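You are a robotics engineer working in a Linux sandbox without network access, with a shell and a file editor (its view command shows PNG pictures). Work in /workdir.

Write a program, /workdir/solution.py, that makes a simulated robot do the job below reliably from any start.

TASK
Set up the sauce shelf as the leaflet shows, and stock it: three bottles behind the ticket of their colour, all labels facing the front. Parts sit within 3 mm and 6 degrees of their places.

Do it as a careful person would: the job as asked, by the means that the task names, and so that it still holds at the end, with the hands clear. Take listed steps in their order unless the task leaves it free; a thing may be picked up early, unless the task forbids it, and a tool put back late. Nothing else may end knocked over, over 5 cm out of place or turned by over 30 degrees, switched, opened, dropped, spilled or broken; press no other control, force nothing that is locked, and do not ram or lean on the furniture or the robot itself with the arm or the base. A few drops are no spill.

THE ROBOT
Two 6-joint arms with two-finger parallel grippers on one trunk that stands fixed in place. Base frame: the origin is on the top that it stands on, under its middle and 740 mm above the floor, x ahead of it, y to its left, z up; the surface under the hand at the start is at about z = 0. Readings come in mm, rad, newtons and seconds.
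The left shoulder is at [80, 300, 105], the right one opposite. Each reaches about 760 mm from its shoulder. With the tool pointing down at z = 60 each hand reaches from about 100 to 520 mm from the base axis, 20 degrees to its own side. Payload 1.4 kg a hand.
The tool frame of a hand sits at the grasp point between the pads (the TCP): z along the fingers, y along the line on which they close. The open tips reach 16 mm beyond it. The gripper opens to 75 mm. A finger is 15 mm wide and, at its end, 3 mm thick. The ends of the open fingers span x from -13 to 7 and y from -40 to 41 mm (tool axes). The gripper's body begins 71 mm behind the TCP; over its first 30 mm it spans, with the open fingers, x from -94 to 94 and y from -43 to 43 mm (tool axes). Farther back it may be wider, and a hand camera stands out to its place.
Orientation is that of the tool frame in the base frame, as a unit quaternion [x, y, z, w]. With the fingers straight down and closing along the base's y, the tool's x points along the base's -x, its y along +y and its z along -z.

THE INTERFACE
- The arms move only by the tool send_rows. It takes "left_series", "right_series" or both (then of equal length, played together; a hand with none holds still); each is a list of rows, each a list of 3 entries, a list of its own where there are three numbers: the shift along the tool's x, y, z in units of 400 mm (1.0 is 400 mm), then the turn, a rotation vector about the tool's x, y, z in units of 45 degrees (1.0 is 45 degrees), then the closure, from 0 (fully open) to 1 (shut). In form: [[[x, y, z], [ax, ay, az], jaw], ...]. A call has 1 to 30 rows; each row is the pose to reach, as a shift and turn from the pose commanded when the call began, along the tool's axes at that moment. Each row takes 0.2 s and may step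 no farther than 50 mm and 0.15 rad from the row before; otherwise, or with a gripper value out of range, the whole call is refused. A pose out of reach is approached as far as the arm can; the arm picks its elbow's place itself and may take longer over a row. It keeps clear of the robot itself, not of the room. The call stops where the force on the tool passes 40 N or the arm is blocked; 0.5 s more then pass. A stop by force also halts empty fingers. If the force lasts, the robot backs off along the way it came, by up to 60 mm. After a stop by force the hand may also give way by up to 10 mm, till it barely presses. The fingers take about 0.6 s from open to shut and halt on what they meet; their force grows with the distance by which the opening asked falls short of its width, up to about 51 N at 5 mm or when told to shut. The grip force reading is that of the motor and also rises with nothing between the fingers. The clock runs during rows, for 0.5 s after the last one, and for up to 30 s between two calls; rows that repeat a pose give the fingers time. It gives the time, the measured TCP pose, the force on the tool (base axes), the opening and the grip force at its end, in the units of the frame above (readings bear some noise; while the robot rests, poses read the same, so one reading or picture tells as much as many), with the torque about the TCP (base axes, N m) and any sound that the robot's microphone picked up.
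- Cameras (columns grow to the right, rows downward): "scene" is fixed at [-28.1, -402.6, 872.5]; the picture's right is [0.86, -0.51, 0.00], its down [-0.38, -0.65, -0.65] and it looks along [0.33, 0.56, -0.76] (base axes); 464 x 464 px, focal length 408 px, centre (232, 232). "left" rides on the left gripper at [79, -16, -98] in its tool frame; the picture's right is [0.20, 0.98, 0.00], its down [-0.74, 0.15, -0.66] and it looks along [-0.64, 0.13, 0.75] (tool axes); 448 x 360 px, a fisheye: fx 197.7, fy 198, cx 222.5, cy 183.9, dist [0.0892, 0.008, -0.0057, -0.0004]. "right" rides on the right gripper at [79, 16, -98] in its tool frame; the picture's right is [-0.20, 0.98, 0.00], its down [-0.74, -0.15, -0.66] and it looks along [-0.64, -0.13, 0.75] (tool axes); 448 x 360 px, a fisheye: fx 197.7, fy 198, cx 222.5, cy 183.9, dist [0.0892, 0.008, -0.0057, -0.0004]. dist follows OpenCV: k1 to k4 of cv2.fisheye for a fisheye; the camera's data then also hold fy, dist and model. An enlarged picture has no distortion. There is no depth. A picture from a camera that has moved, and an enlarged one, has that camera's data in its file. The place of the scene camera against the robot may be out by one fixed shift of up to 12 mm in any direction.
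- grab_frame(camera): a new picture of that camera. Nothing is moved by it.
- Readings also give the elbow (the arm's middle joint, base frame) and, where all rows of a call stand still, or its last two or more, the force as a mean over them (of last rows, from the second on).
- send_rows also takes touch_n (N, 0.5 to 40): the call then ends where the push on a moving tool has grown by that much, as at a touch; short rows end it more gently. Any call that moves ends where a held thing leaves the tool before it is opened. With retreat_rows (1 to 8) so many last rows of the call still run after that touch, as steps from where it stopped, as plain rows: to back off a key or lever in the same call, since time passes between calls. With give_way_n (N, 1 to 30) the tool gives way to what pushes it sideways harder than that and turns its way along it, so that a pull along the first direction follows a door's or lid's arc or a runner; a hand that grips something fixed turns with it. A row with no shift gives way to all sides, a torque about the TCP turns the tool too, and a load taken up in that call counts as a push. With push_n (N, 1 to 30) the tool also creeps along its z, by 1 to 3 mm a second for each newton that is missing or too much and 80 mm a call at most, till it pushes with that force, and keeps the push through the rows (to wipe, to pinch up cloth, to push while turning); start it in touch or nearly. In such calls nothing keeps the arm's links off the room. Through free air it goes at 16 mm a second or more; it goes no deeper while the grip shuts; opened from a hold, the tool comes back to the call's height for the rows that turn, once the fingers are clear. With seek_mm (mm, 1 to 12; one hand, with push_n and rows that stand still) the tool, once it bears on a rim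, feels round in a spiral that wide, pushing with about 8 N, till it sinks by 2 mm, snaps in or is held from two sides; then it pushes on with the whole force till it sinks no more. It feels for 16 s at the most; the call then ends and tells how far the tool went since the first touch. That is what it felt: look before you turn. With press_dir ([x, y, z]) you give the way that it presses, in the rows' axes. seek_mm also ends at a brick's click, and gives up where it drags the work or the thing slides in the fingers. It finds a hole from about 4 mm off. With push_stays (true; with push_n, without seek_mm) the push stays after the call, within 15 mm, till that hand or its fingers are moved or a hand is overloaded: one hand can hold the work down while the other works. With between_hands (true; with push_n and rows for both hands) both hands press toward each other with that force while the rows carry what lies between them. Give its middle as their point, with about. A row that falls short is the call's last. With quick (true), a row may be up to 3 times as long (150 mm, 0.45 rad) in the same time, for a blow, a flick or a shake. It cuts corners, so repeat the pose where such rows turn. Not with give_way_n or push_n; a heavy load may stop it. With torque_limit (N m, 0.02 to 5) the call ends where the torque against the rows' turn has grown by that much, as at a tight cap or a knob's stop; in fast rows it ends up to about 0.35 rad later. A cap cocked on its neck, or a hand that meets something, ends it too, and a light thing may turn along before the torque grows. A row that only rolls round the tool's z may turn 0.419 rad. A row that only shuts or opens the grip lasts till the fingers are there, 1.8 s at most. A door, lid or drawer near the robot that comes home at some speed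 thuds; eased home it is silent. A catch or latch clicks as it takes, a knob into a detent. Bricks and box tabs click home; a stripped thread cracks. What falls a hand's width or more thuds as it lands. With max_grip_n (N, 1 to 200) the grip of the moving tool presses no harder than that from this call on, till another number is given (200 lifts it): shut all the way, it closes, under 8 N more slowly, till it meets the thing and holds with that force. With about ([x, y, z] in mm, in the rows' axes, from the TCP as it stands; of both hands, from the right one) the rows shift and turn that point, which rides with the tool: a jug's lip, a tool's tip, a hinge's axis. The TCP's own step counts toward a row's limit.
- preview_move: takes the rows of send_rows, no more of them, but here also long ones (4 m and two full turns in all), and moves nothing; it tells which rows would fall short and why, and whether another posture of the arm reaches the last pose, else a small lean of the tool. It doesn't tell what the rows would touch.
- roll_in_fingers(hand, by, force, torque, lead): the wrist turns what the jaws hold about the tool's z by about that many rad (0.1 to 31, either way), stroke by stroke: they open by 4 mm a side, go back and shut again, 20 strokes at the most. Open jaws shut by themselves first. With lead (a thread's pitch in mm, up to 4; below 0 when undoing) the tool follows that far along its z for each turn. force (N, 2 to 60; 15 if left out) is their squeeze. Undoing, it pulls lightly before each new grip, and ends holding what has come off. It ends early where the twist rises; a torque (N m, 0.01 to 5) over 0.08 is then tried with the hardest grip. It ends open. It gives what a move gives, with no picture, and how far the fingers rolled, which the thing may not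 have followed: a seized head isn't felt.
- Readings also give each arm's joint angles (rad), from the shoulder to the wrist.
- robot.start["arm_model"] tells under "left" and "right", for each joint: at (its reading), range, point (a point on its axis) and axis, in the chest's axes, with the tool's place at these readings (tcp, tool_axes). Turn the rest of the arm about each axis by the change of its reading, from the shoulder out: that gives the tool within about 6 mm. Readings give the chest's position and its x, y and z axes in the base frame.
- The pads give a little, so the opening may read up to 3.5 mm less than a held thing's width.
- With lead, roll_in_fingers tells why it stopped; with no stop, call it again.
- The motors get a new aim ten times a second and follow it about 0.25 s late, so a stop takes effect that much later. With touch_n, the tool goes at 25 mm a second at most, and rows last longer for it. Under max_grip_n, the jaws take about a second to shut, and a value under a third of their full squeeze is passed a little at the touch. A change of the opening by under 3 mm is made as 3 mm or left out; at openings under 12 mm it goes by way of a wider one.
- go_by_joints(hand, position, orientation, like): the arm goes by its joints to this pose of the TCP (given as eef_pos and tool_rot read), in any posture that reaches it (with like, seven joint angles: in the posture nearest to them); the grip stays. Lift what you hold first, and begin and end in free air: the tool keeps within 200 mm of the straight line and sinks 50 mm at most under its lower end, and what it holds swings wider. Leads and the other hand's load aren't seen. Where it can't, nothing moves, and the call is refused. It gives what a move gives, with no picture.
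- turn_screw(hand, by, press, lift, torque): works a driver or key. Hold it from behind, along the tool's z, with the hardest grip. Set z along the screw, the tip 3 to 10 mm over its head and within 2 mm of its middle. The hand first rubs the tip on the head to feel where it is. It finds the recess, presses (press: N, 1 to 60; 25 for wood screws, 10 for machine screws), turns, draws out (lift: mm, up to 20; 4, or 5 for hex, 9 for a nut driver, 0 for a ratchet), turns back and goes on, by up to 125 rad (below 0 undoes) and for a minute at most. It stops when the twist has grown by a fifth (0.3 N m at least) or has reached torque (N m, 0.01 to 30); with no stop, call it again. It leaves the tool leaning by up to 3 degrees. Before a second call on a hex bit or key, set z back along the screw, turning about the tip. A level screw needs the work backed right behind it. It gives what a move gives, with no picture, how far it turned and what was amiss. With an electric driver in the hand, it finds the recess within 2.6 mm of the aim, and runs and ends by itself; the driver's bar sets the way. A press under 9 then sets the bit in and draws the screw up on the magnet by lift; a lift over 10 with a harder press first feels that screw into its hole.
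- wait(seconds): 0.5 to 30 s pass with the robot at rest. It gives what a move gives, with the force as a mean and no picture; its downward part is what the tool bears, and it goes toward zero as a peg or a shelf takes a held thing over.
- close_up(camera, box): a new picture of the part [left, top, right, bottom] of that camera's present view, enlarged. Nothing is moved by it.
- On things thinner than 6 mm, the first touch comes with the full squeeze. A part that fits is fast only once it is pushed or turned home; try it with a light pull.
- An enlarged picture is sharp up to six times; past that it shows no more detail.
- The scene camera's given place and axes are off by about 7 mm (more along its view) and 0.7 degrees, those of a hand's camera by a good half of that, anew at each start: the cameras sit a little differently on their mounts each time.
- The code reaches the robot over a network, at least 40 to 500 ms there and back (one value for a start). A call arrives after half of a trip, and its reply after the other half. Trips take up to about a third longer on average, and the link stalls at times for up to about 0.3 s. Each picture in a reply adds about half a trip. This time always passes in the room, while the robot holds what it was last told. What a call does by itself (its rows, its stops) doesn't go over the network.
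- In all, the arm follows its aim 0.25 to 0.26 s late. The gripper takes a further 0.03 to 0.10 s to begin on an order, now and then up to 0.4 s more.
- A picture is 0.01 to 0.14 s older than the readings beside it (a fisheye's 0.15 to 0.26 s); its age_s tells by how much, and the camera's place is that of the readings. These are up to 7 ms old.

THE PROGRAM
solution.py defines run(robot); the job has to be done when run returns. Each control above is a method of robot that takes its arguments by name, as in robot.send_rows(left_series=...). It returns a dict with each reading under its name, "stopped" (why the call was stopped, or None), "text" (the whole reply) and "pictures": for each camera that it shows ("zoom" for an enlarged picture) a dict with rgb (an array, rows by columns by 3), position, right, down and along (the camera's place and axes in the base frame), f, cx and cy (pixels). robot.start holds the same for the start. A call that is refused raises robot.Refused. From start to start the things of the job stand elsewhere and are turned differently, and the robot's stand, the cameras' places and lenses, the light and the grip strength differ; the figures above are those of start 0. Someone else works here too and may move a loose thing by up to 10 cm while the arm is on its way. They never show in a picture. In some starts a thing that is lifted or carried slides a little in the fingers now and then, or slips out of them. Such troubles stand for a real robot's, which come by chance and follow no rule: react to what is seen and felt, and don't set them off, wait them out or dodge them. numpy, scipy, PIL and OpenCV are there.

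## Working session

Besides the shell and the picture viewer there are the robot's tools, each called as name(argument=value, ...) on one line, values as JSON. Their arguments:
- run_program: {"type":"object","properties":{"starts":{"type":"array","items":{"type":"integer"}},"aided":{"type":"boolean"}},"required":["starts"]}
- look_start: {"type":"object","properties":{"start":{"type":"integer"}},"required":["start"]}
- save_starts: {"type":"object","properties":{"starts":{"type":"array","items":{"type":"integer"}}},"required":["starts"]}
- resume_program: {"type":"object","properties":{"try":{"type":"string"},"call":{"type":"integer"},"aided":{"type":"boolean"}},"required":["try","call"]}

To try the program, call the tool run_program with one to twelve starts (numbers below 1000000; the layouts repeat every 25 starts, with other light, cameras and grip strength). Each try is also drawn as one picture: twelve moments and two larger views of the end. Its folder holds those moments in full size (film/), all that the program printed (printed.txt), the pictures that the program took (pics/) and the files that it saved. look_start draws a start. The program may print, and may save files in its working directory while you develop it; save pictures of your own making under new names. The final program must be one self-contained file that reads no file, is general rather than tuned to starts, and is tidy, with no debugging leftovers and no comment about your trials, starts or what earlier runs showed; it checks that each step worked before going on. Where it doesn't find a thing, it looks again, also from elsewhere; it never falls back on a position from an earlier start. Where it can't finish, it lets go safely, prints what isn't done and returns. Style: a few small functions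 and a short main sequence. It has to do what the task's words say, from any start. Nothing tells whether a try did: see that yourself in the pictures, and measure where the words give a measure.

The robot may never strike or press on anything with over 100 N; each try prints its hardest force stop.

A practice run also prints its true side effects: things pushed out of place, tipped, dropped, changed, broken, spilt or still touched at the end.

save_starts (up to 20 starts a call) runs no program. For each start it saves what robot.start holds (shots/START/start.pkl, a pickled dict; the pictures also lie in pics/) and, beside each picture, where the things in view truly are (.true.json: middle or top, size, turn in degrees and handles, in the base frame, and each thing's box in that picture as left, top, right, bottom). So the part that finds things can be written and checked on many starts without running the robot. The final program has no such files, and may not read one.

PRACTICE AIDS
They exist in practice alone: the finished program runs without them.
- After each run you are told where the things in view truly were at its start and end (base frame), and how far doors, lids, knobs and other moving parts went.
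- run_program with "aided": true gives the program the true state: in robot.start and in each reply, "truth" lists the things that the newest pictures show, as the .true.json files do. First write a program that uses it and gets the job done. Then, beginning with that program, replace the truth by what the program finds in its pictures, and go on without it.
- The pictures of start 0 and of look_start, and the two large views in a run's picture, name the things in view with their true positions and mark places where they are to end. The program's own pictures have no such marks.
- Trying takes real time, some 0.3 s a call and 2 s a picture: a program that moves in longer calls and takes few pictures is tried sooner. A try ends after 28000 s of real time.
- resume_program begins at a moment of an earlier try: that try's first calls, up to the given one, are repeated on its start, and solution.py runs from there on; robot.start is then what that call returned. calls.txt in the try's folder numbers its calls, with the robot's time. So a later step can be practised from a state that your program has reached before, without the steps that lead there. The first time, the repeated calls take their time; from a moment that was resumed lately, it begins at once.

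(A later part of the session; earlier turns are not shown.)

run_program(starts=[215,219,208,222,213,205,226,229,231,239,235,241], aided=true)

```text
start 215: the program ran to its end; ended at 3009 s after 1473 calls; force stops 0; side effects: none; picture: runs/032_start215/film.png
truly, at the start (base frame, mm): shelf deck middle [346.0, 179.0, 18.0], turned 93.0 degrees; lane divider middle [250.0, 375.0, 48.0], turned -16.0 degrees; lane divider middle [260.0, 408.0, 48.0], turned -16.0 degrees; lane divider middle [269.0, 440.0, 48.0], turned -16.0 degrees; lane divider middle [278.0, 473.0, 48.0], turned -16.0 degrees; front fence middle [288.0, 507.0, 45.0], turned -16.0 degrees; back board middle [311.0, 588.0, 94.0], turned -16.0 degrees; header sign middle [299.0, 546.0, 30.0], turned -16.0 degrees; price ticket middle [190.0, -179.0, 30.0], turned -91.0 degrees; mild sauce bottle middle [305.0, -75.0, 59.0], turned -55.0 degrees; mild sauce bottle middle [387.0, 7.0, 59.0], turned -140.0 degrees; mild sauce bottle middle [533.0, -177.0, 59.0], turned -79.0 degrees; price ticket middle [192.0, -23.0, 30.0], turned -91.0 degrees; medium sauce bottle middle [304.0, -183.0, 59.0], turned -107.0 degrees; medium sauce bottle middle [387.0, -75.0, 59.0], turned -30.0 degrees; medium sauce bottle middle [469.0, 7.0, 59.0], turned -160.0 degrees
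truly, at the end (base frame, mm): shelf deck middle [346.0, 179.0, 18.0], turned 93.0 degrees; lane divider middle [334.0, 275.0, 53.0], turned 3.0 degrees; lane divider middle [337.0, 210.0, 53.0], turned 3.0 degrees; lane divider middle [340.0, 147.0, 53.0], turned 3.0 degrees; front fence middle [420.0, 183.0, 50.0], turned -87.0 degrees; back board middle [257.0, 174.0, 99.0], turned -87.0 degrees; header sign middle [257.0, 174.0, 197.0], turned 93.0 degrees; price ticket middle [442.0, 120.0, 47.0], turned 92.0 degrees; mild sauce bottle middle [289.0, 113.0, 95.0], turned 93.0 degrees; mild sauce bottle middle [342.0, 115.0, 95.0], turned 93.0 degrees; mild sauce bottle middle [395.0, 118.0, 95.0], turned 93.0 degrees; price ticket middle [439.0, 183.0, 47.0], turned 92.0 degrees; medium sauce bottle middle [392.0, 181.0, 95.0], turned 92.0 degrees; medium sauce bottle middle [287.0, 176.0, 95.0], turned 94.0 degrees; medium sauce bottle middle [338.0, 179.0, 95.0], turned 95.0 degrees; price ticket middle [436.0, 248.0, 47.0], turned 93.0 degrees
Setback: the black bottle has moved
Setback: no way was found to bring the black bottle to its place
The shelf is set up and stocked.

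start 219: the program ran to its end; ended at 2019 s after 960 calls; force stops 0; side effects: none; picture: runs/032_start219/film.png
truly, at the start (base frame, mm): shelf deck middle [389.0, 190.0, 18.0], turned -90.0 degrees; lane divider middle [259.0, 380.0, 48.0], turned -10.0 degrees; lane divider middle [265.0, 414.0, 48.0], turned -10.0 degrees; lane divider middle [271.0, 447.0, 48.0], turned -10.0 degrees; lane divider middle [276.0, 481.0, 48.0], turned -10.0 degrees; front fence middle [282.0, 515.0, 45.0], turned -10.0 degrees; back board middle [296.0, 599.0, 94.0], turned -10.0 degrees; header sign middle [289.0, 556.0, 30.0], turned -10.0 degrees; price ticket middle [197.0, -178.0, 30.0], turned -87.0 degrees; mild sauce bottle middle [305.0, -75.0, 59.0], turned -55.0 degrees; mild sauce bottle middle [387.0, 7.0, 59.0], turned -140.0 degrees; mild sauce bottle middle [497.0, -193.0, 59.0], turned -64.0 degrees; price ticket middle [190.0, -22.0, 30.0], turned -87.0 degrees; medium sauce bottle middle [305.0, -157.0, 59.0], turned -115.0 degrees; medium sauce bottle middle [387.0, -75.0, 59.0], turned -30.0 degrees; medium sauce bottle middle [476.0, 16.0, 59.0], turned -166.0 degrees
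truly, at the end (base frame, mm): shelf deck middle [389.0, 190.0, 18.0], turned -90.0 degrees; lane divider middle [396.0, 286.0, 53.0], turned 0.0 degrees; lane divider middle [397.0, 222.0, 53.0], turned 0.0 degrees; lane divider middle [397.0, 158.0, 53.0], turned 0.0 degrees; lane divider middle [397.0, 94.0, 53.0], turned 0.0 degrees; front fence middle [316.0, 189.0, 50.0], turned -90.0 degrees; back board middle [478.0, 190.0, 99.0], turned -90.0 degrees; header sign middle [478.0, 190.0, 197.0], turned -90.0 degrees; price ticket middle [296.0, 253.0, 47.0], turned -90.0 degrees; mild sauce bottle middle [396.0, 255.0, 95.0], turned -89.0 degrees; mild sauce bottle middle [447.0, 255.0, 95.0], turned -89.0 degrees; mild sauce bottle middle [343.0, 253.0, 95.0], turned -90.0 degrees; price ticket middle [297.0, 190.0, 47.0], turned -89.0 degrees; medium sauce bottle middle [449.0, 190.0, 95.0], turned -88.0 degrees; medium sauce bottle middle [346.0, 190.0, 95.0], turned -89.0 degrees; medium sauce bottle middle [395.0, 190.0, 95.0], turned -90.0 degrees
The shelf is set up and stocked.

start 208: the program ran to its end; ended at 1879 s after 1011 calls; force stops 0; side effects: none; picture: runs/032_start208/film.png
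truly, at the start (base frame, mm): shelf deck middle [359.0, 197.0, 18.0], turned -100.0 degrees; lane divider middle [303.0, 393.0, 48.0], turned -4.0 degrees; lane divider middle [305.0, 427.0, 48.0], turned -4.0 degrees; lane divider middle [307.0, 461.0, 48.0], turned -4.0 degrees; lane divider middle [309.0, 495.0, 48.0], turned -4.0 degrees; front fence middle [311.0, 530.0, 45.0], turned -4.0 degrees; back board middle [316.0, 615.0, 94.0], turned -4.0 degrees; header sign middle [314.0, 571.0, 30.0], turned -4.0 degrees; price ticket middle [169.0, -110.0, 30.0], turned -103.0 degrees; mild sauce bottle middle [305.0, -76.0, 59.0], turned -63.0 degrees; mild sauce bottle middle [387.0, 7.0, 59.0], turned -140.0 degrees; mild sauce bottle middle [515.0, -178.0, 59.0], turned -52.0 degrees; price ticket middle [203.0, 42.0, 30.0], turned -103.0 degrees; medium sauce bottle middle [298.0, -173.0, 59.0], turned -112.0 degrees; medium sauce bottle middle [387.0, -75.0, 59.0], turned -30.0 degrees; medium sauce bottle middle [544.0, 14.0, 59.0], turned -177.0 degrees
truly, at the end (base frame, mm): shelf deck middle [359.0, 197.0, 18.0], turned -100.0 degrees; lane divider middle [384.0, 290.0, 53.0], turned -10.0 degrees; lane divider middle [373.0, 227.0, 53.0], turned -10.0 degrees; lane divider middle [362.0, 164.0, 53.0], turned -10.0 degrees; lane divider middle [350.0, 101.0, 53.0], turned -10.0 degrees; front fence middle [287.0, 209.0, 50.0], turned -100.0 degrees; back board middle [447.0, 182.0, 99.0], turned -100.0 degrees; header sign middle [447.0, 181.0, 197.0], turned -100.0 degrees; price ticket middle [279.0, 276.0, 47.0], turned -100.0 degrees; mild sauce bottle middle [378.0, 258.0, 95.0], turned -100.0 degrees; mild sauce bottle middle [429.0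, 249.0, 95.0], turned -101.0 degrees; mild sauce bottle middle [325.0, 267.0, 95.0], turned -101.0 degrees; price ticket middle [268.0, 213.0, 47.0], turned -101.0 degrees; medium sauce bottle middle [418.0, 186.0, 95.0], turned -99.0 degrees; medium sauce bottle middle [315.0, 205.0, 95.0], turned -99.0 degrees; medium sauce bottle middle [367.0, 195.0, 95.0], turned -100.0 degrees
Setback: the left arm stopped short (stopped in row 4 (left hand): the held thing left the tool; the commanded pose is now the measured one)
The shelf is set up and stocked.

start 222: the program ran to its end; ended at 5781 s after 2315 calls; force stops 0; side effects: none; picture: runs/032_start222/film.png
truly, at the start (base frame, mm): shelf deck middle [279.0, 294.0, 18.0], turned 97.0 degrees; lane divider middle [191.0, 494.0, 48.0], turned -25.0 degrees; lane divider middle [206.0, 525.0, 48.0], turned -25.0 degrees; lane divider middle [220.0, 556.0, 48.0], turned -25.0 degrees; lane divider middle [234.0, 587.0, 48.0], turned -25.0 degrees; front fence middle [249.0, 619.0, 45.0], turned -25.0 degrees; back board middle [285.0, 696.0, 94.0], turned -25.0 degrees; header sign middle [266.0, 656.0, 30.0], turned -25.0 degrees; price ticket middle [213.0, -81.0, 30.0], turned -89.0 degrees; mild sauce bottle middle [305.0, 25.0, 59.0], turned -55.0 degrees; mild sauce bottle middle [466.0, 217.0, 59.0], turned -138.0 degrees; mild sauce bottle middle [492.0, -96.0, 59.0], turned -52.0 degrees; price ticket middle [210.0, 75.0, 30.0], turned -89.0 degrees; medium sauce bottle middle [298.0, -59.0, 59.0], turned -117.0 degrees; medium sauce bottle middle [389.0, 27.0, 59.0], turned -15.0 degrees; medium sauce bottle middle [464.0, 120.0, 59.0], turned -167.0 degrees
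truly, at the end (base frame, mm): shelf deck middle [279.0, 294.0, 18.0], turned 96.0 degrees; lane divider middle [261.0, 388.0, 53.0], turned 6.0 degrees; lane divider middle [268.0, 324.0, 53.0], turned 6.0 degrees; lane divider middle [275.0, 261.0, 53.0], turned 6.0 degrees; lane divider middle [282.0, 197.0, 53.0], turned 6.0 degrees; front fence middle [352.0, 302.0, 50.0], turned -84.0 degrees; back board middle [190.0, 284.0, 99.0], turned -83.0 degrees; header sign middle [190.0, 284.0, 197.0], turned 96.0 degrees; mild sauce bottle middle [226.0, 223.0, 95.0], turned 97.0 degrees; mild sauce bottle middle [329.0, 235.0, 95.0], turned 96.0 degrees; mild sauce bottle middle [278.0, 230.0, 95.0], turned 97.0 degrees; price ticket middle [371.0, 304.0, 47.0], turned 96.0 degrees; medium sauce bottle middle [271.0, 293.0, 95.0], turned 99.0 degrees; medium sauce bottle middle [220.0, 287.0, 95.0], turned 100.0 degrees; medium sauce bottle middle [322.0, 298.0, 95.0], turned 98.0 degrees; price ticket middle [364.0, 367.0, 47.0], turned 97.0 degrees
Setback: the header did not go in
Setback: the header did not go in
Setback: the header did not go in
Setback: the left arm stopped short (out of reach)
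The shelf is set up and stocked.

start 213: the program ran to its end; ended at 2193 s after 1119 calls; force stops 0; side effects: none; picture: runs/032_start213/film.png
truly, at the start (base frame, mm): shelf deck middle [343.0, 199.0, 18.0], turned -82.0 degrees; lane divider middle [320.0, 383.0, 48.0], turned 9.0 degrees; lane divider middle [315.0, 417.0, 48.0], turned 9.0 degrees; lane divider middle [310.0, 451.0, 48.0], turned 9.0 degrees; lane divider middle [304.0, 484.0, 48.0], turned 9.0 degrees; front fence middle [299.0, 519.0, 45.0], turned 9.0 degrees; back board middle [286.0, 603.0, 94.0], turned 9.0 degrees; header sign middle [293.0, 559.0, 30.0], turned 9.0 degrees; price ticket middle [168.0, -92.0, 30.0], turned -96.0 degrees; mild sauce bottle middle [296.0, -77.0, 59.0], turned -77.0 degrees; mild sauce bottle middle [387.0, 7.0, 59.0], turned -140.0 degrees; mild sauce bottle middle [471.0, -193.0, 59.0], turned -91.0 degrees; price ticket middle [184.0, 63.0, 30.0], turned -96.0 degrees; medium sauce bottle middle [307.0, -198.0, 59.0], turned -95.0 degrees; medium sauce bottle middle [387.0, -75.0, 59.0], turned -30.0 degrees; medium sauce bottle middle [485.0, 25.0, 59.0], turned -163.0 degrees
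truly, at the end (base frame, mm): shelf deck middle [343.0, 199.0, 18.0], turned -82.0 degrees; lane divider middle [337.0, 295.0, 53.0], turned 8.0 degrees; lane divider middle [346.0, 231.0, 53.0], turned 8.0 degrees; lane divider middle [355.0, 168.0, 53.0], turned 8.0 degrees; lane divider middle [364.0, 105.0, 53.0], turned 8.0 degrees; front fence middle [270.0, 188.0, 50.0], turned -82.0 degrees; back board middle [432.0, 210.0, 99.0], turned -82.0 degrees; header sign middle [432.0, 210.0, 197.0], turned -82.0 degrees; price ticket middle [243.0, 249.0, 47.0], turned -82.0 degrees; mild sauce bottle middle [340.0, 263.0, 95.0], turned -82.0 degrees; mild sauce bottle middle [393.0, 271.0, 95.0], turned -82.0 degrees; mild sauce bottle middle [288.0, 255.0, 95.0], turned -81.0 degrees; medium sauce bottle middle [402.0, 207.0, 95.0], turned -81.0 degrees; medium sauce bottle middle [298.0, 193.0, 95.0], turned -82.0 degrees; medium sauce bottle middle [347.0, 200.0, 95.0], turned -83.0 degrees; hot sauce bottle middle [408.0, 144.0, 95.0], turned -82.0 degrees
Setback: the left arm stopped short (out of reach)
The shelf is set up and stocked.

start 205: the program ran to its end; ended at 3200 s after 1506 calls; force stops 0; side effects: none; picture: runs/032_start205/film.png
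truly, at the start (base frame, mm): shelf deck middle [383.0, 190.0, 18.0], turned 75.0 degrees; lane divider middle [229.0, 372.0, 48.0], turned 6.0 degrees; lane divider middle [225.0, 405.0, 48.0], turned 6.0 degrees; lane divider middle [222.0, 439.0, 48.0], turned 6.0 degrees; lane divider middle [219.0, 473.0, 48.0], turned 6.0 degrees; front fence middle [215.0, 508.0, 45.0], turned 6.0 degrees; back board middle [207.0, 593.0, 94.0], turned 6.0 degrees; header sign middle [211.0, 549.0, 30.0], turned 6.0 degrees; price ticket middle [115.0, -40.0, 30.0], turned -109.0 degrees; mild sauce bottle middle [305.0, -75.0, 59.0], turned -55.0 degrees; mild sauce bottle middle [387.0, 7.0, 59.0], turned -140.0 degrees; mild sauce bottle middle [511.0, -164.0, 59.0], turned -48.0 degrees; price ticket middle [167.0, 107.0, 30.0], turned -109.0 degrees; medium sauce bottle middle [307.0, -190.0, 59.0], turned 0.0 degrees; medium sauce bottle middle [387.0, -75.0, 59.0], turned -30.0 degrees; medium sauce bottle middle [469.0, 7.0, 59.0], turned -160.0 degrees
truly, at the end (base frame, mm): shelf deck middle [383.0, 190.0, 18.0], turned 75.0 degrees; lane divider middle [351.0, 97.0, 53.0], turned -15.0 degrees; lane divider middle [401.0, 285.0, 53.0], turned -15.0 degrees; lane divider middle [384.0, 223.0, 53.0], turned -15.0 degrees; lane divider middle [368.0, 161.0, 53.0], turned -15.0 degrees; front fence middle [454.0, 171.0, 50.0], turned -105.0 degrees; back board middle [298.0, 214.0, 99.0], turned -105.0 degrees; header sign middle [297.0, 214.0, 197.0], turned 75.0 degrees; price ticket middle [456.0, 104.0, 47.0], turned 75.0 degrees; mild sauce bottle middle [311.0, 144.0, 95.0], turned 76.0 degrees; mild sauce bottle middle [410.0, 117.0, 95.0], turned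 76.0 degrees; mild sauce bottle middle [359.0, 130.0, 95.0], turned 75.0 degrees; price ticket middle [473.0, 165.0, 47.0], turned 75.0 degrees; medium sauce bottle middle [427.0, 178.0, 95.0], turned 74.0 degrees; medium sauce bottle middle [325.0, 208.0, 95.0], turned 77.0 degrees; medium sauce bottle middle [377.0, 193.0, 95.0], turned 77.0 degrees
Setback: the yellow bottle is out of reach
Setback: the green bottle is out of reach
Setback: the black bottle is out of reach
Setback: the yellow bottle is out of reach
Setback: the green bottle is out of reach
Setback: the black bottle is out of reach
Setback: the yellow bottle is out of reach
Setback: the green bottle is out of reach
Setback: the black bottle is out of reach
Setback: the yellow bottle is out of reach
Setback: the green bottle is out of reach
Setback: the yellow bottle is out of reach
Setback: the green bottle is out of reach
Setback: the black bottle is out of reach
Setback: the yellow bottle is out of reach
Setback: the yellow bottle is out of reach
Setback: the yellow bottle is out of reach
Setback: the yellow bottle is out of reach
Setback: the left arm stopped short (out of reach)
Setback: the yellow bottle is out of reach
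Setback: the green bottle is out of reach
Setback: the green bottle is out of reach
Setback: the green bottle is out of reach
Setback: the green bottle is out of reach
Setback: the green bottle is out of reach
The shelf is set up and stocked.

start 226: the program ran to its end; ended at 2006 s after 997 calls; force stops 0; side effects: none; picture: runs/032_start226/film.png
truly, at the start (base frame, mm): shelf deck middle [286.0, 188.0, 18.0], turned -80.0 degrees; lane divider middle [315.0, 391.0, 48.0], turned -7.0 degrees; lane divider middle [319.0, 424.0, 48.0], turned -7.0 degrees; lane divider middle [323.0, 458.0, 48.0], turned -7.0 degrees; lane divider middle [327.0, 492.0, 48.0], turned -7.0 degrees; front fence middle [331.0, 527.0, 45.0], turned -7.0 degrees; back board middle [342.0, 611.0, 94.0], turned -7.0 degrees; header sign middle [336.0, 567.0, 30.0], turned -7.0 degrees; price ticket middle [164.0, -159.0, 30.0], turned -111.0 degrees; mild sauce bottle middle [305.0, -75.0, 59.0], turned -55.0 degrees; mild sauce bottle middle [387.0, 7.0, 59.0], turned -140.0 degrees; mild sauce bottle middle [571.0, -140.0, 59.0], turned -47.0 degrees; price ticket middle [221.0, -13.0, 30.0], turned -111.0 degrees; medium sauce bottle middle [296.0, -164.0, 59.0], turned -116.0 degrees; medium sauce bottle middle [387.0, -75.0, 59.0], turned -30.0 degrees; medium sauce bottle middle [469.0, 7.0, 59.0], turned -160.0 degrees
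truly, at the end (base frame, mm): shelf deck middle [286.0, 188.0, 18.0], turned -80.0 degrees; lane divider middle [277.0, 284.0, 53.0], turned 10.0 degrees; lane divider middle [288.0, 221.0, 53.0], turned 10.0 degrees; lane divider middle [299.0, 158.0, 53.0], turned 10.0 degrees; lane divider middle [310.0, 95.0, 53.0], turned 10.0 degrees; front fence middle [214.0, 175.0, 50.0], turned -80.0 degrees; back board middle [374.0, 203.0, 99.0], turned -80.0 degrees; header sign middle [374.0, 203.0, 197.0], turned -80.0 degrees; price ticket middle [184.0, 236.0, 47.0], turned -81.0 degrees; mild sauce bottle middle [282.0, 252.0, 95.0], turned -80.0 degrees; mild sauce bottle middle [334.0, 262.0, 95.0], turned -80.0 degrees; mild sauce bottle middle [230.0, 243.0, 95.0], turned -81.0 degrees; price ticket middle [195.0, 172.0, 47.0], turned -81.0 degrees; medium sauce bottle middle [345.0, 198.0, 95.0], turned -79.0 degrees; medium sauce bottle middle [241.0, 179.0, 95.0], turned -81.0 degrees; medium sauce bottle middle [293.0, 189.0, 95.0], turned -80.0 degrees
The shelf is set up and stocked.

start 229: the program ran to its end; ended at 1864 s after 977 calls; force stops 0; side effects: none; picture: runs/032_start229/film.png
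truly, at the start (base frame, mm): shelf deck middle [355.0, 199.0, 18.0], turned -80.0 degrees; lane divider middle [349.0, 372.0, 48.0], turned 6.0 degrees; lane divider middle [345.0, 406.0, 48.0], turned 6.0 degrees; lane divider middle [341.0, 440.0, 48.0], turned 6.0 degrees; lane divider middle [338.0, 473.0, 48.0], turned 6.0 degrees; front fence middle [334.0, 508.0, 45.0], turned 6.0 degrees; back board middle [325.0, 593.0, 94.0], turned 6.0 degrees; header sign middle [329.0, 549.0, 30.0], turned 6.0 degrees; price ticket middle [122.0, -48.0, 30.0], turned -96.0 degrees; mild sauce bottle middle [305.0, -75.0, 59.0], turned -55.0 degrees; mild sauce bottle middle [387.0, 7.0, 59.0], turned -140.0 degrees; mild sauce bottle middle [566.0, -130.0, 59.0], turned -59.0 degrees; price ticket middle [138.0, 107.0, 30.0], turned -96.0 degrees; medium sauce bottle middle [306.0, -170.0, 59.0], turned -120.0 degrees; medium sauce bottle middle [387.0, -75.0, 59.0], turned -30.0 degrees; medium sauce bottle middle [473.0, 15.0, 59.0], turned -174.0 degrees
truly, at the end (base frame, mm): shelf deck middle [355.0, 199.0, 18.0], turned -80.0 degrees; lane divider middle [346.0, 295.0, 53.0], turned 10.0 degrees; lane divider middle [357.0, 232.0, 53.0], turned 10.0 degrees; lane divider middle [368.0, 169.0, 53.0], turned 10.0 degrees; lane divider middle [379.0, 105.0, 53.0], turned 10.0 degrees; front fence middle [283.0, 186.0, 50.0], turned -80.0 degrees; back board middle [443.0, 214.0, 99.0], turned -80.0 degrees; header sign middle [441.0, 214.0, 197.0], turned -80.0 degrees; price ticket middle [253.0, 246.0, 47.0], turned -80.0 degrees; mild sauce bottle middle [351.0, 262.0, 95.0], turned -80.0 degrees; mild sauce bottle middle [403.0, 270.0, 95.0], turned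 -80.0 degrees; mild sauce bottle middle [299.0, 254.0, 95.0], turned -80.0 degrees; price ticket middle [264.0, 183.0, 47.0], turned -81.0 degrees; medium sauce bottle middle [413.0, 210.0, 95.0], turned -79.0 degrees; medium sauce bottle middle [311.0, 190.0, 95.0], turned -79.0 degrees; medium sauce bottle middle [363.0, 201.0, 95.0], turned -79.0 degrees
The shelf is set up and stocked.

start 231: the program ran to its end; ended at 2477 s after 1143 calls; force stops 0; side effects: none; picture: runs/032_start231/film.png
truly, at the start (base frame, mm): shelf deck middle [309.0, 206.0, 18.0], turned -173.0 degrees; lane divider middle [365.0, 355.0, 48.0], turned -1.0 degrees; lane divider middle [365.0, 389.0, 48.0], turned -1.0 degrees; lane divider middle [366.0, 423.0, 48.0], turned -1.0 degrees; lane divider middle [367.0, 457.0, 48.0], turned -1.0 degrees; front fence middle [367.0, 492.0, 45.0], turned -1.0 degrees; back board middle [369.0, 577.0, 94.0], turned -1.0 degrees; header sign middle [368.0, 533.0, 30.0], turned -1.0 degrees; mild sauce bottle middle [299.0, -75.0, 59.0], turned -60.0 degrees; mild sauce bottle middle [387.0, 7.0, 59.0], turned -140.0 degrees; mild sauce bottle middle [567.0, -120.0, 59.0], turned -97.0 degrees; price ticket middle [152.0, 3.0, 30.0], turned -82.0 degrees; medium sauce bottle middle [311.0, -162.0, 59.0], turned -102.0 degrees; medium sauce bottle middle [387.0, -75.0, 59.0], turned -30.0 degrees; medium sauce bottle middle [469.0, 7.0, 59.0], turned -160.0 degrees; hot sauce bottle middle [304.0, 33.0, 59.0], turned -37.0 degrees
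truly, at the end (base frame, mm): shelf deck middle [309.0, 206.0, 18.0], turned -173.0 degrees; lane divider middle [406.0, 210.0, 53.0], turned -83.0 degrees; lane divider middle [279.0, 194.0, 53.0], turned -83.0 degrees; lane divider middle [215.0, 186.0, 53.0], turned -83.0 degrees; front fence middle [300.0, 278.0, 50.0], turned 7.0 degrees; back board middle [321.0, 117.0, 99.0], turned 7.0 degrees; header sign middle [321.0, 117.0, 197.0], turned -173.0 degrees; mild sauce bottle middle [373.0, 207.0, 95.0], turned -173.0 degrees; mild sauce bottle middle [381.0, 156.0, 95.0], turned -173.0 degrees; mild sauce bottle middle [367.0, 260.0, 95.0], turned -173.0 degrees; medium sauce bottle middle [317.0, 147.0, 95.0], turned -172.0 degrees; medium sauce bottle middle [304.0, 252.0, 95.0], turned -172.0 degrees; medium sauce bottle middle [311.0, 200.0, 95.0], turned -173.0 degrees; price ticket middle [234.0, 289.0, 47.0], turned -173.0 degrees; hot sauce bottle middle [248.0, 192.0, 95.0], turned -172.0 degrees; hot sauce bottle middle [253.0, 139.0, 95.0], turned -174.0 degrees
The shelf is set up and stocked.

start 239: the program ran to its end; ended at 1906 s after 874 calls; force stops 0; side effects: none; picture: runs/032_start239/film.png
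truly, at the start (base frame, mm): shelf deck middle [374.0, 282.0, 18.0], turned -3.0 degrees; lane divider middle [382.0, 468.0, 48.0], turned 16.0 degrees; lane divider middle [372.0, 500.0, 48.0], turned 16.0 degrees; lane divider middle [363.0, 533.0, 48.0], turned 16.0 degrees; lane divider middle [353.0, 566.0, 48.0], turned 16.0 degrees; front fence middle [343.0, 599.0, 45.0], turned 16.0 degrees; back board middle [319.0, 681.0, 94.0], turned 16.0 degrees; header sign middle [332.0, 639.0, 30.0], turned 16.0 degrees; price ticket middle [102.0, 63.0, 30.0], turned -103.0 degrees; mild sauce bottle middle [305.0, 25.0, 59.0], turned -55.0 degrees; mild sauce bottle middle [387.0, 107.0, 59.0], turned -140.0 degrees; mild sauce bottle middle [521.0, -68.0, 59.0], turned -107.0 degrees; price ticket middle [139.0, 215.0, 30.0], turned -103.0 degrees; medium sauce bottle middle [303.0, -91.0, 59.0], turned -107.0 degrees; medium sauce bottle middle [387.0, 25.0, 59.0], turned -30.0 degrees; medium sauce bottle middle [472.0, 114.0, 59.0], turned -162.0 degrees
truly, at the end (base frame, mm): shelf deck middle [374.0, 282.0, 18.0], turned -3.0 degrees; lane divider middle [406.0, 287.0, 53.0], turned -94.0 degrees; lane divider middle [342.0, 291.0, 53.0], turned -94.0 degrees; lane divider middle [278.0, 295.0, 53.0], turned -94.0 degrees; lane divider middle [470.0, 284.0, 53.0], turned 87.0 degrees; front fence middle [370.0, 209.0, 50.0], turned -3.0 degrees; back board middle [379.0, 371.0, 99.0], turned -3.0 degrees; header sign middle [379.0, 371.0, 197.0], turned -3.0 degrees; price ticket middle [304.0, 193.0, 47.0], turned -3.0 degrees; mild sauce bottle middle [313.0, 344.0, 95.0], turned -2.0 degrees; mild sauce bottle middle [311.0, 293.0, 95.0],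 turned -4.0 degrees; mild sauce bottle middle [308.0, 240.0, 95.0], turned -4.0 degrees; price ticket middle [368.0, 189.0, 47.0], turned -4.0 degrees; medium sauce bottle middle [377.0, 341.0, 95.0], turned -2.0 degrees; medium sauce bottle middle [375.0, 288.0, 95.0], turned -4.0 degrees; medium sauce bottle middle [371.0, 238.0, 95.0], turned -3.0 degrees
Setback: the left arm stopped short (stopped in row 7 (left hand): the held thing left the tool; the commanded pose is now the measured one)
The shelf is set up and stocked.

start 235: the program ran to its end; ended at 1795 s after 915 calls; force stops 0; side effects: none; picture: runs/032_start235/film.png
truly, at the start (base frame, mm): shelf deck middle [332.0, 192.0, 18.0], turned -102.0 degrees; lane divider middle [256.0, 388.0, 48.0], turned -16.0 degrees; lane divider middle [265.0, 421.0, 48.0], turned -16.0 degrees; lane divider middle [274.0, 454.0, 48.0], turned -16.0 degrees; lane divider middle [284.0, 486.0, 48.0], turned -16.0 degrees; front fence middle [293.0, 520.0, 45.0], turned -16.0 degrees; back board middle [316.0, 602.0, 94.0], turned -16.0 degrees; header sign middle [304.0, 559.0, 30.0], turned -16.0 degrees; price ticket middle [229.0, -171.0, 30.0], turned -87.0 degrees; mild sauce bottle middle [305.0, -75.0, 59.0], turned -55.0 degrees; mild sauce bottle middle [387.0, 7.0, 59.0], turned -140.0 degrees; mild sauce bottle middle [471.0, -174.0, 59.0], turned -67.0 degrees; price ticket middle [220.0, -15.0, 30.0], turned -87.0 degrees; medium sauce bottle middle [301.0, -183.0, 59.0], turned -107.0 degrees; medium sauce bottle middle [387.0, -75.0, 59.0], turned -30.0 degrees; medium sauce bottle middle [471.0, 13.0, 59.0], turned -158.0 degrees
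truly, at the end (base frame, mm): shelf deck middle [332.0, 192.0, 18.0], turned -102.0 degrees; lane divider middle [360.0, 284.0, 53.0], turned -12.0 degrees; lane divider middle [346.0, 222.0, 53.0], turned -12.0 degrees; lane divider middle [333.0, 159.0, 53.0], turned -12.0 degrees; lane divider middle [320.0, 96.0, 53.0], turned -12.0 degrees; front fence middle [260.0, 207.0, 50.0], turned -102.0 degrees; back board middle [419.0, 173.0, 99.0], turned -102.0 degrees; header sign middle [419.0, 173.0, 197.0], turned -102.0 degrees; price ticket middle [255.0, 274.0, 47.0], turned -102.0 degrees; mild sauce bottle middle [352.0, 253.0, 95.0], turned -102.0 degrees; mild sauce bottle middle [404.0, 241.0, 95.0], turned -102.0 degrees; mild sauce bottle middle [300.0, 264.0, 95.0], turned -102.0 degrees; price ticket middle [241.0, 211.0, 47.0], turned -102.0 degrees; medium sauce bottle middle [391.0, 179.0, 95.0], turned -101.0 degrees; medium sauce bottle middle [286.0, 203.0, 95.0], turned -102.0 degrees; medium sauce bottle middle [338.0, 191.0, 95.0], turned -102.0 degrees
Setback: the left arm stopped short (out of reach)
Setback: the black bottle did not get into its lane
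The shelf is set up and stocked.

start 241: the program ran to its end; ended at 1704 s after 915 calls; force stops 0; side effects: none; picture: runs/032_start241/film.png
truly, at the start (base frame, mm): shelf deck middle [247.0, 144.0, 18.0], turned -95.0 degrees; lane divider middle [315.0, 300.0, 48.0], turned 2.0 degrees; lane divider middle [314.0, 334.0, 48.0], turned 2.0 degrees; lane divider middle [313.0, 368.0, 48.0], turned 2.0 degrees; lane divider middle [312.0, 402.0, 48.0], turned 2.0 degrees; front fence middle [311.0, 437.0, 45.0], turned 2.0 degrees; back board middle [309.0, 522.0, 94.0], turned 2.0 degrees; header sign middle [310.0, 478.0, 30.0], turned 2.0 degrees; price ticket middle [165.0, -174.0, 30.0], turned -94.0 degrees; mild sauce bottle middle [255.0, -125.0, 59.0], turned -55.0 degrees; mild sauce bottle middle [337.0, -43.0, 59.0], turned -140.0 degrees; mild sauce bottle middle [476.0, -218.0, 59.0], turned -107.0 degrees; price ticket middle [176.0, -18.0, 30.0], turned -94.0 degrees; medium sauce bottle middle [243.0, -221.0, 59.0], turned -101.0 degrees; medium sauce bottle middle [337.0, -125.0, 59.0], turned -30.0 degrees; medium sauce bottle middle [427.0, -23.0, 59.0], turned -164.0 degrees
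truly, at the end (base frame, mm): shelf deck middle [247.0, 144.0, 18.0], turned -95.0 degrees; lane divider middle [263.0, 239.0, 53.0], turned -5.0 degrees; lane divider middle [257.0, 175.0, 53.0], turned -5.0 degrees; lane divider middle [252.0, 112.0, 53.0], turned -5.0 degrees; lane divider middle [247.0, 48.0, 53.0], turned -5.0 degrees; front fence middle [174.0, 151.0, 50.0], turned -95.0 degrees; back board middle [336.0, 136.0, 99.0], turned -95.0 degrees; header sign middle [336.0, 136.0, 197.0], turned -95.0 degrees; price ticket middle [160.0, 216.0, 47.0], turned -96.0 degrees; mild sauce bottle middle [260.0, 207.0, 95.0], turned -95.0 degrees; mild sauce bottle middle [311.0, 202.0, 95.0], turned -95.0 degrees; mild sauce bottle middle [207.0, 212.0, 95.0], turned -95.0 degrees; price ticket middle [155.0, 152.0, 47.0], turned -95.0 degrees; medium sauce bottle middle [202.0, 148.0, 95.0], turned -94.0 degrees; medium sauce bottle middle [254.0, 145.0, 95.0], turned -93.0 degrees; medium sauce bottle middle [305.0, 138.0, 95.0], turned -95.0 degrees
The shelf is set up and stocked.
```

```bash
cd /workdir; python tmp/score.py '032*'; ls -la --time-style=full-iso runs/032_*/log.pkl runs/032_*/film.png | awk '{print $7,$9}' | cut -c1-8,19- | sort
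```

```text
032_start205 15 medium(0, 59.5):[2.4, 1.2, 0.0],2
032_start208 15 
032_start213 15 medium(0, 7.5):[-0.4, -3.4, 0.0],-1
032_start215 15 
032_start219 15 
032_start222 16 medium(0, 59.5):[-0.8, -0.1, 0.0],4
032_start226 15 
032_start229 15 
032_start231 19 
032_start235 15 medium(0, -44.5):[-1.2, -2.8, 0.0],0
032_start239 15 
032_start241 15 
00:00:00 runs/032_start205/film.png
00:00:00 runs/032_start208/film.png
00:00:00 runs/032_start213/film.png
00:00:00 runs/032_start215/film.png
00:00:00 runs/032_start219/film.png
00:00:00 runs/032_start222/film.png
00:00:00 runs/032_start226/film.png
00:00:00 runs/032_start229/film.png
00:00:00 runs/032_start231/film.png
00:00:00 runs/032_start235/film.png
00:00:00 runs/032_start239/film.png
00:00:00 runs/032_start241/film.png
06:53:14 runs/032_start239/log.pkl
06:53:33 runs/032_start241/log.pkl
06:53:44 runs/032_start235/log.pkl
06:53:47 runs/032_start229/log.pkl
06:54:35 runs/032_start208/log.pkl
06:55:49 runs/032_start219/log.pkl
06:56:14 runs/032_start226/log.pkl
07:03:45 runs/032_start213/log.pkl
07:09:59 runs/032_start231/log.pkl
07:22:54 runs/032_start215/log.pkl
07:27:06 runs/032_start205/log.pkl
08:29:04 runs/032_start222/log.pkl
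```

```bash
cd /workdir; (timeout 500 python tmp/g1.py '032*' v > tmp/g1.txt; tail -3 tmp/g1.txt; python tmp/g7.py | head -24) 2>&1; grep "^213\|^235" tmp/g1.txt | cut -c1-520 | sed -e 's/\.  */ /g'
```

```text
row 0 249 true-bel mean [0.02, 0.33, 0.91] sd [0.44, 0.5, 1.77] max [1.8 1.8 7.7]
row 1 173 true-bel mean [0.04, 0.16, 0.46] sd [0.43, 0.4, 0.92] max [1.3 1.1 3. ]
row 2 92 true-bel mean [0.09, 0.12, 0.37] sd [0.35, 0.38, 1.05] max [1.2 1.  3.3]
('after shift bel', 'front') 125 mean [ 0.1 -1.   0.3] sd [1.  1.1 1.2] d>2,3: 37 12 yaw>2.5,4.5: 7 1
('after shift bel', 'hidden') 35 mean [ 0.6 -0.9  4.9] sd [ 0.9  1.3 13.1] d>2,3: 14 3 yaw>2.5,4.5: 12 10
('after shift true', 'front') 84 mean [ 0.2 -0.8  0.4] sd [1.  1.2 1.1] d>2,3: 21 7 yaw>2.5,4.5: 3 0
('after shift true', 'hidden') 17 mean [ 0.7 -1.2  1.1] sd [0.6 1.2 0.8] d>2,3: 6 1 yaw>2.5,4.5: 0 0
('first bel', 0) 36 mean [ 0.2 -3.9 -0.3] sd [0.9 1.7 1.7] d>2,3: 33 24 yaw>2.5,4.5: 4 0
('first bel', 1) 36 mean [-0.1 -2.8 -0.3] sd [1.5 1.7 1.4] d>2,3: 32 21 yaw>2.5,4.5: 3 0
('first bel', 2) 36 mean [-0.8 -0.6 -0.2] sd [2.  1.7 1.4] d>2,3: 18 8 yaw>2.5,4.5: 3 0
('first true', 0) 26 mean [-0.  -3.6 -0.2] sd [0.9 1.8 1.4] d>2,3: 22 16 yaw>2.5,4.5: 2 1
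('first true', 1) 24 mean [-0.1 -2.5 -0.2] sd [1.2 1.1 1.1] d>2,3: 18 9 yaw>2.5,4.5: 1 0
('first true', 2) 24 mean [-0.6 -0.7 -0.2] sd [1.4 1.8 1. ] d>2,3: 10 4 yaw>2.5,4.5: 0 0
('last true', 0) 24 mean [ 0.2 -0.1  0.8] sd [0.9 0.8 0.9] d>2,3: 2 0 yaw>2.5,4.5: 1 0
('last true', 1) 25 mean [ 0.1 -0.6  0.4] sd [0.8 1.  0.9] d>2,3: 2 1 yaw>2.5,4.5: 1 0
('last true', 2) 24 mean [ 0.1 -0.9  0.1] sd [0.6 1.1 0.8] d>2,3: 4 1 yaw>2.5,4.5: 0 0
('new row moves', 1) 48 mean [0.1 0.4 0. ] sd [0.3 0.9 0.2] d>2,3: 3 3 yaw>2.5,4.5: 0 0
('new row moves', 2) 24 mean [ 0.1  0.1 -0. ] sd [0.2 0.5 0. ] d>2,3: 1 0 yaw>2.5,4.5: 0 0
('new row moves bel', 1) 72 mean [-0.   0.5 -0.2] sd [0.3 0.9 0.9] d>2,3: 4 4 yaw>2.5,4.5: 3 0
('new row moves bel', 2) 36 mean [-0.   0.4 -0.4] sd [0.5 0.6 1.8] d>2,3: 1 0 yaw>2.5,4.5: 4 2
('others shifted', 0) 266 mean [-0.  0.  0.] sd [0.1 0.1 0.1] d>2,3: 0 0 yaw>2.5,4.5: 0 0
('shift error', 'front') 84 mean [ 0.2 -1.2  0.1] sd [1.  1.2 0.6] d>2,3: 25 11 yaw>2.5,4.5: 0 0
('shift error', 'hidden') 17 mean [ 0.9 -1.5 -1.7] sd [0.9 1.2 2.7] d>2,3: 11 3 yaw>2.5,4.5: 5 5
205 g [-1.8 -0.3 -2.9] [-1.5  0.2 -1.9] | 205 y [-4.9  4.8 -0.1] [-4.7  5.2  1.1] | 205 b [ 1.  -0.  -0.4] [nan nan nan]
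208 g [ 0.6 -2.  -0.8] [ 0.9 -1.4 -1.1] | 208 y [ 0.7  2.  -1.6] [ 0.3  1.6 -1.1] | 208 b [-2.7  2.2  2.3] [nan nan nan]
213 g [ 0.3 -2.   1.3] [ 0.7 -2.4  1.1] | 213 y [-0.1 -0.5 -0.8] [-0.5 -1.   0.1] | 213 b [ 1.9 -1.4  0.2] [nan nan nan]
215 g [-0.7 -1.4 -4.2] [-0.4 -1.3 -0.9] | 215 y [-3.   0.7  0.5] [-3.2  0.6 -0.9] | 215 b [-2.6 -1.9 -0.9] [nan nan nan]
213 609 g0 [-0.1 -2.3 -0.3]/[-0.1 -2.4 0.1] y0 [0.1 -4.6 -1.5]/[0.3 -4.2 -0.9] b0 [-0.2 -4.4 -0.2]/[-1.2 -4.8 -0.9]
213 657 g0 [-0.1 -2.5 -0.3]/[-0.1 -2.4 0.1] y0 [-0.1 -0.5 1.1]/[-0.2 -0.1 1.1] b0 [-2.1 -0.7 0.5]
213 702 g0 [-0.5 -1.1 0.4]/[-0.8 -0.3 0.1] y0 [-0.1 -0.3 1.1]/[-0.2 -0.1 1.1] b0 [-0.8 -0.1 0.1]
213 798 g0 [-0.4 -1.1 0.4]/[-0.8 -0.3 0.1] g1 [-0.5 -4.3 -1.1]/[-0.5 -4.8 -0.9] y1 [1.1 -2.7 -0 ]/[0.4 -2.7 0.1] y0 [-0.2 0.7 1.1]/[-0.2 -0.1 1.1] b1 [0.3 -4.5 0.9] b0 [-0.7 0 1.1]
213 856 g0 [-0.3 -1.5 -0.6]/[-0.8 -0.3 0.1] g1 [0.7 -2.1 0.2]/[-0.1 -1.9 0.1] y1 [-1.1 -0.4 -0 ]/[-1.4 -0.5 0.1] y0 [0.5 0 1.1]/[-0.2 -0.1 1.1] b1 [-0.3 -3.4 0.6] b0 [-0.8 -0.1 0.1]
213 891 g0 [-0.5 -1.5 -0.6]/[-0.8 -0.3 0.1] g1 [0.5 -1.9 1.2]/[-0.1 -1.9 0.1] y1 [-1.1 -0.6 1 ]/[-1.4 -0.5 0.1] y0 [-0.4 -0.4 1.1]/[-0.2 -0.1 1.1] b1 [-0.4 0.2 -0.1] b0 [-0.8 -0.2 0.1]
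213 988 g0 [-1.2 0.3 -0.6]/[-0.8 -0.2 0.1] g1 [0.3 2.5 1.2]/[1.4 2 1.1] g2 [0.3 -2 1.3]/[0.7 -2.4 1.1] y2 [-0.1 -0.5 -0.8]/[-0.5 -1 0.1] y1 [-1.2 2.7 1 ]/[-0.9 2.6 0.1] y0 [-0.8 1 1.1]/[-0.2 -0.1 1.1] b2 [1.9 -1.4 0.2] b1 [0.1 1.4 -1.1] b0 [-1 0.6 -5.9]
213 1055 g0 [-0.6 0.7 -1.6]/[-0.8 -0.2 0.1] g1 [0.6 -1.3 0.9]/[-0.1 -1.8 0.1] g2 [0.6 -2 1.3]/[0.7 -2.4 1.1] y2 [0.4 -0.3 -0.8]/[-0.5 -1 0.1] y1 [-0.3 -2.4 -0.4]/[-0.8 -3.5 -0.9] y0 [0.3 0.7 1.1]/[-0.2 -0.1 1.1] b2 [-1.1 0.5 0.9] b1 [0.3 -0.6 -1.1] b0 [-1.4 -0.3 5.6]
213 1089 g0 [-0.9 0.8 -1.6]/[-0.8 -0.2 0.1] g1 [-0.1 -1.3 0.9]/[-0.1 -1.8 0.1] g2 [0.5 -1.8 0.3]/[0.7 -2.4 1.1] y2 [0 -0.6 -0.8]/[-0.5 -1 0.1] y1 [-0.4 -2.4 -0.4]/[-0.8 -3.5 -0.9] y0 [-0.3 0.5 1.1]/[-0.2 -0.1 1.1] b2 [-1.1 0.5 0.9] b1 [0 -0.4 -2.1] b0 [-1 -1.2 0.7]
235 507 g0 [-1.4 -4.2 0.5]/[-1.5 -2.8 1.1] y0 [-0.5 -6 -1.6]/[-0.5 -5.3 -0.9] b0 [0.4 -1.1 0.2]
235 549 g0 [1.5 -0.6 -0.3]/[0.8 0.7 0.1] y0 [0.1 0.3 1.5]/[0.2 1 1.1] b0 [0.5 -1 0.2]
235 647 g0 [1.5 -0.7 -0.3]/[0.8 0.7 0.1] g1 [-0.2 -3.4 1.2]/[-0.6 -2.8 1.1] y1 [0.4 -2.4 -2 ]/[0.7 -2.1 -0.9] y0 [-0.1 0.4 1.5]/[0.2 1 1.1] b1 [-1.1 -4.4 -0.1] b0 [0.2 -1 -0.8]
235 700 g0 [1.7 -0.4 -0.3]/[0.8 0.7 0.1] g1 [0.6 -0.9 -0.8]/[-0 -0.6 0.1] y1 [-0.5 -2 0.9]/[-0.5 -1.3 0.1] y0 [0 0.2 1.5]/[0.2 1 1.1] b1 [-0.8 -1.5 0.1] b0 [0.5 -1.3 -0.8]
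235 866 g0 [1.4 0.2 -0.3]/[1 0.6 0 ] g2 [0.1 -1.9 0.1]/[0.1 -1.9 0 ] g1 [0.3 -0 -0.8]/[0 -0.7 0 ] y1 [-0.6 -1.2 0.9]/[-0.4 -1.5 0 ] y2 [-1.1 -1.9 -0.9]/[-1.3 -2.9 0 ] y0 [-0.2 1.1 1.5]/[0.3 0.8 1 ] b2 [-0.1 -1.6 -0.7] b1 [-1.1 -0.2 -0.9] b0 [0.2 -0.4 -0.8]
```

```bash
cd /workdir; for s in 222 205 215; do echo == $s; grep "PLAN\|SETBACK\|LEANS\|SHIFT" runs/032_start$s/say.txt | awk '{printf "%s %s %s %s; ", substr($1,2), substr($4,1,4), $5, ($4=="SETBACK"?$6$7$8$9:"")}' | sed 's/ ; /; /g'; echo; done
```

```text
== 222
106 PLAN divider; 132 PLAN divider; 158 PLAN divider; 183 PLAN divider; 224 PLAN board; 247 PLAN board; 348 PLAN header; 373 PLAN header; 576 SETB the headerdidnotgo; 580 PLAN header; 793 SETB the headerdidnotgo; 797 PLAN header; 1007 SETB the headerdidnotgo; 1011 PLAN header; 1022 SETB the leftarmstoppedshort; 1025 PLAN header; 1092 LEAN False; 1092 PLAN fence; 1139 PLAN black; 1163 PLAN green; 1187 PLAN yellow; 1221 PLAN green; 1248 PLAN black; 1274 PLAN yellow; 1288 PLAN yellow; 1337 SHIF b0; 1350 SHIF y0; 1362 SHIF g0; 1403 SHIF g0; 1439 PLAN green; 1456 PLAN green; 1479 PLAN black; 1495 PLAN black; 1519 PLAN yellow; 1564 SHIF b1; 1577 SHIF y1; 1589 SHIF g1; 1616 PLAN black; 1632 PLAN black; 1657 PLAN yellow; 1671 PLAN yellow; 1696 PLAN green; 1710 PLAN green; 1764 SHIF b2; 1804 SHIF b2; 1845 SHIF g2; 1888 SHIF b0; 1930 SHIF y2; 1967 SHIF b2; 1984 SHIF b1; 1995 SHIF b0; 2034 SHIF b2; 2049 SHIF b1; 2090 SHIF b2; 2102 SHIF b0; 2151 SHIF y2; 2192 SHIF b1; 2234 SHIF b1; 2306 LEAN False; 2312 LEAN False; 
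== 205
92 PLAN divider; 114 PLAN divider; 136 PLAN divider; 159 PLAN divider; 182 PLAN board; 215 PLAN header; 236 PLAN header; 281 LEAN False; 281 PLAN fence; 304 PLAN yellow; 328 PLAN black; 352 PLAN green; 377 PLAN green; 414 PLAN black; 429 PLAN black; 456 PLAN yellow; 472 PLAN yellow; 501 PLAN green; 517 PLAN green; 568 SHIF y0; 568 SETB the yellowbottleisout; 573 SHIF g0; 573 SETB the greenbottleisout; 591 SHIF b0; 591 SETB the blackbottleisout; 596 SHIF y0; 596 SETB the yellowbottleisout; 599 SHIF g0; 599 SETB the greenbottleisout; 617 SHIF b0; 617 SETB the blackbottleisout; 622 SHIF y0; 622 SETB the yellowbottleisout; 625 SHIF g0; 625 SETB the greenbottleisout; 643 SHIF b0; 643 SETB the blackbottleisout; 648 SHIF y0; 648 SETB the yellowbottleisout; 651 SHIF g0; 651 SETB the greenbottleisout; 670 SHIF y0; 670 SETB the yellowbottleisout; 675 SHIF g0; 675 SETB the greenbottleisout; 693 SHIF b0; 693 SETB the blackbottleisout; 713 PLAN green; 730 PLAN green; 754 PLAN black; 769 PLAN black; 792 PLAN yellow; 808 PLAN yellow; 857 SHIF b1; 872 SHIF g1; 884 SHIF y0; 884 SETB the yellowbottleisout; 910 SHIF y0; 910 SETB the yellowbottleisout; 937 SHIF y0; 937 SETB the yellowbottleisout; 957 SHIF y0; 957 SETB the yellowbottleisout; 977 SHIF y1; 987 SETB the leftarmstoppedshort; 992 SHIF y0; 992 SETB the yellowbottleisout; 1016 SHIF y1; 1048 SHIF g0; 1048 SETB the greenbottleisout; 1073 SHIF g0; 1073 SETB the greenbottleisout; 1100 PLAN yellow; 1129 PLAN black; 1144 PLAN black; 1169 PLAN green; 1184 PLAN green; 1235 SHIF y2; 1248 SHIF g2; 1261 SHIF y1; 1298 SHIF y2; 1312 SHIF y1; 1353 SHIF g0; 1353 SETB the greenbottleisout; 1389 SHIF g0; 1389 SETB the greenbottleisout; 1424 SHIF b2; 1440 SHIF g0; 1440 SETB the greenbottleisout; 1500 LEAN False; 1503 LEAN False; 
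== 215
90 PLAN divider; 114 PLAN divider; 136 PLAN divider; 158 PLAN divider; 180 PLAN board; 208 PLAN header; 253 LEAN False; 253 PLAN fence; 275 PLAN yellow; 306 PLAN black; 338 PLAN green; 362 PLAN green; 433 PLAN black; 465 PLAN yellow; 480 PLAN yellow; 517 PLAN green; 532 PLAN green; 588 SHIF b0; 600 SHIF y0; 613 SHIF g0; 659 PLAN yellow; 685 PLAN green; 709 PLAN black; 725 PLAN black; 777 SHIF b1; 791 SHIF y1; 803 SHIF g1; 844 SHIF g1; 876 PLAN black; 892 PLAN black; 918 PLAN yellow; 933 PLAN yellow; 960 PLAN green; 975 PLAN green; 1031 SHIF b2; 1044 SHIF y2; 1055 SHIF g2; 1067 SHIF b1; 1070 SETB the blackbottlehasmoved; 1075 SHIF y1; 1091 SHIF b0; 1132 SHIF g2; 1146 SHIF b1; 1197 SHIF b1; 1213 SHIF y0; 1256 SHIF b1; 1305 SHIF b1; 1380 LEAN False; 1384 SETB no waywasfoundto; 1391 PLAN black; 1435 SHIF b2; 1470 LEAN False; 
```

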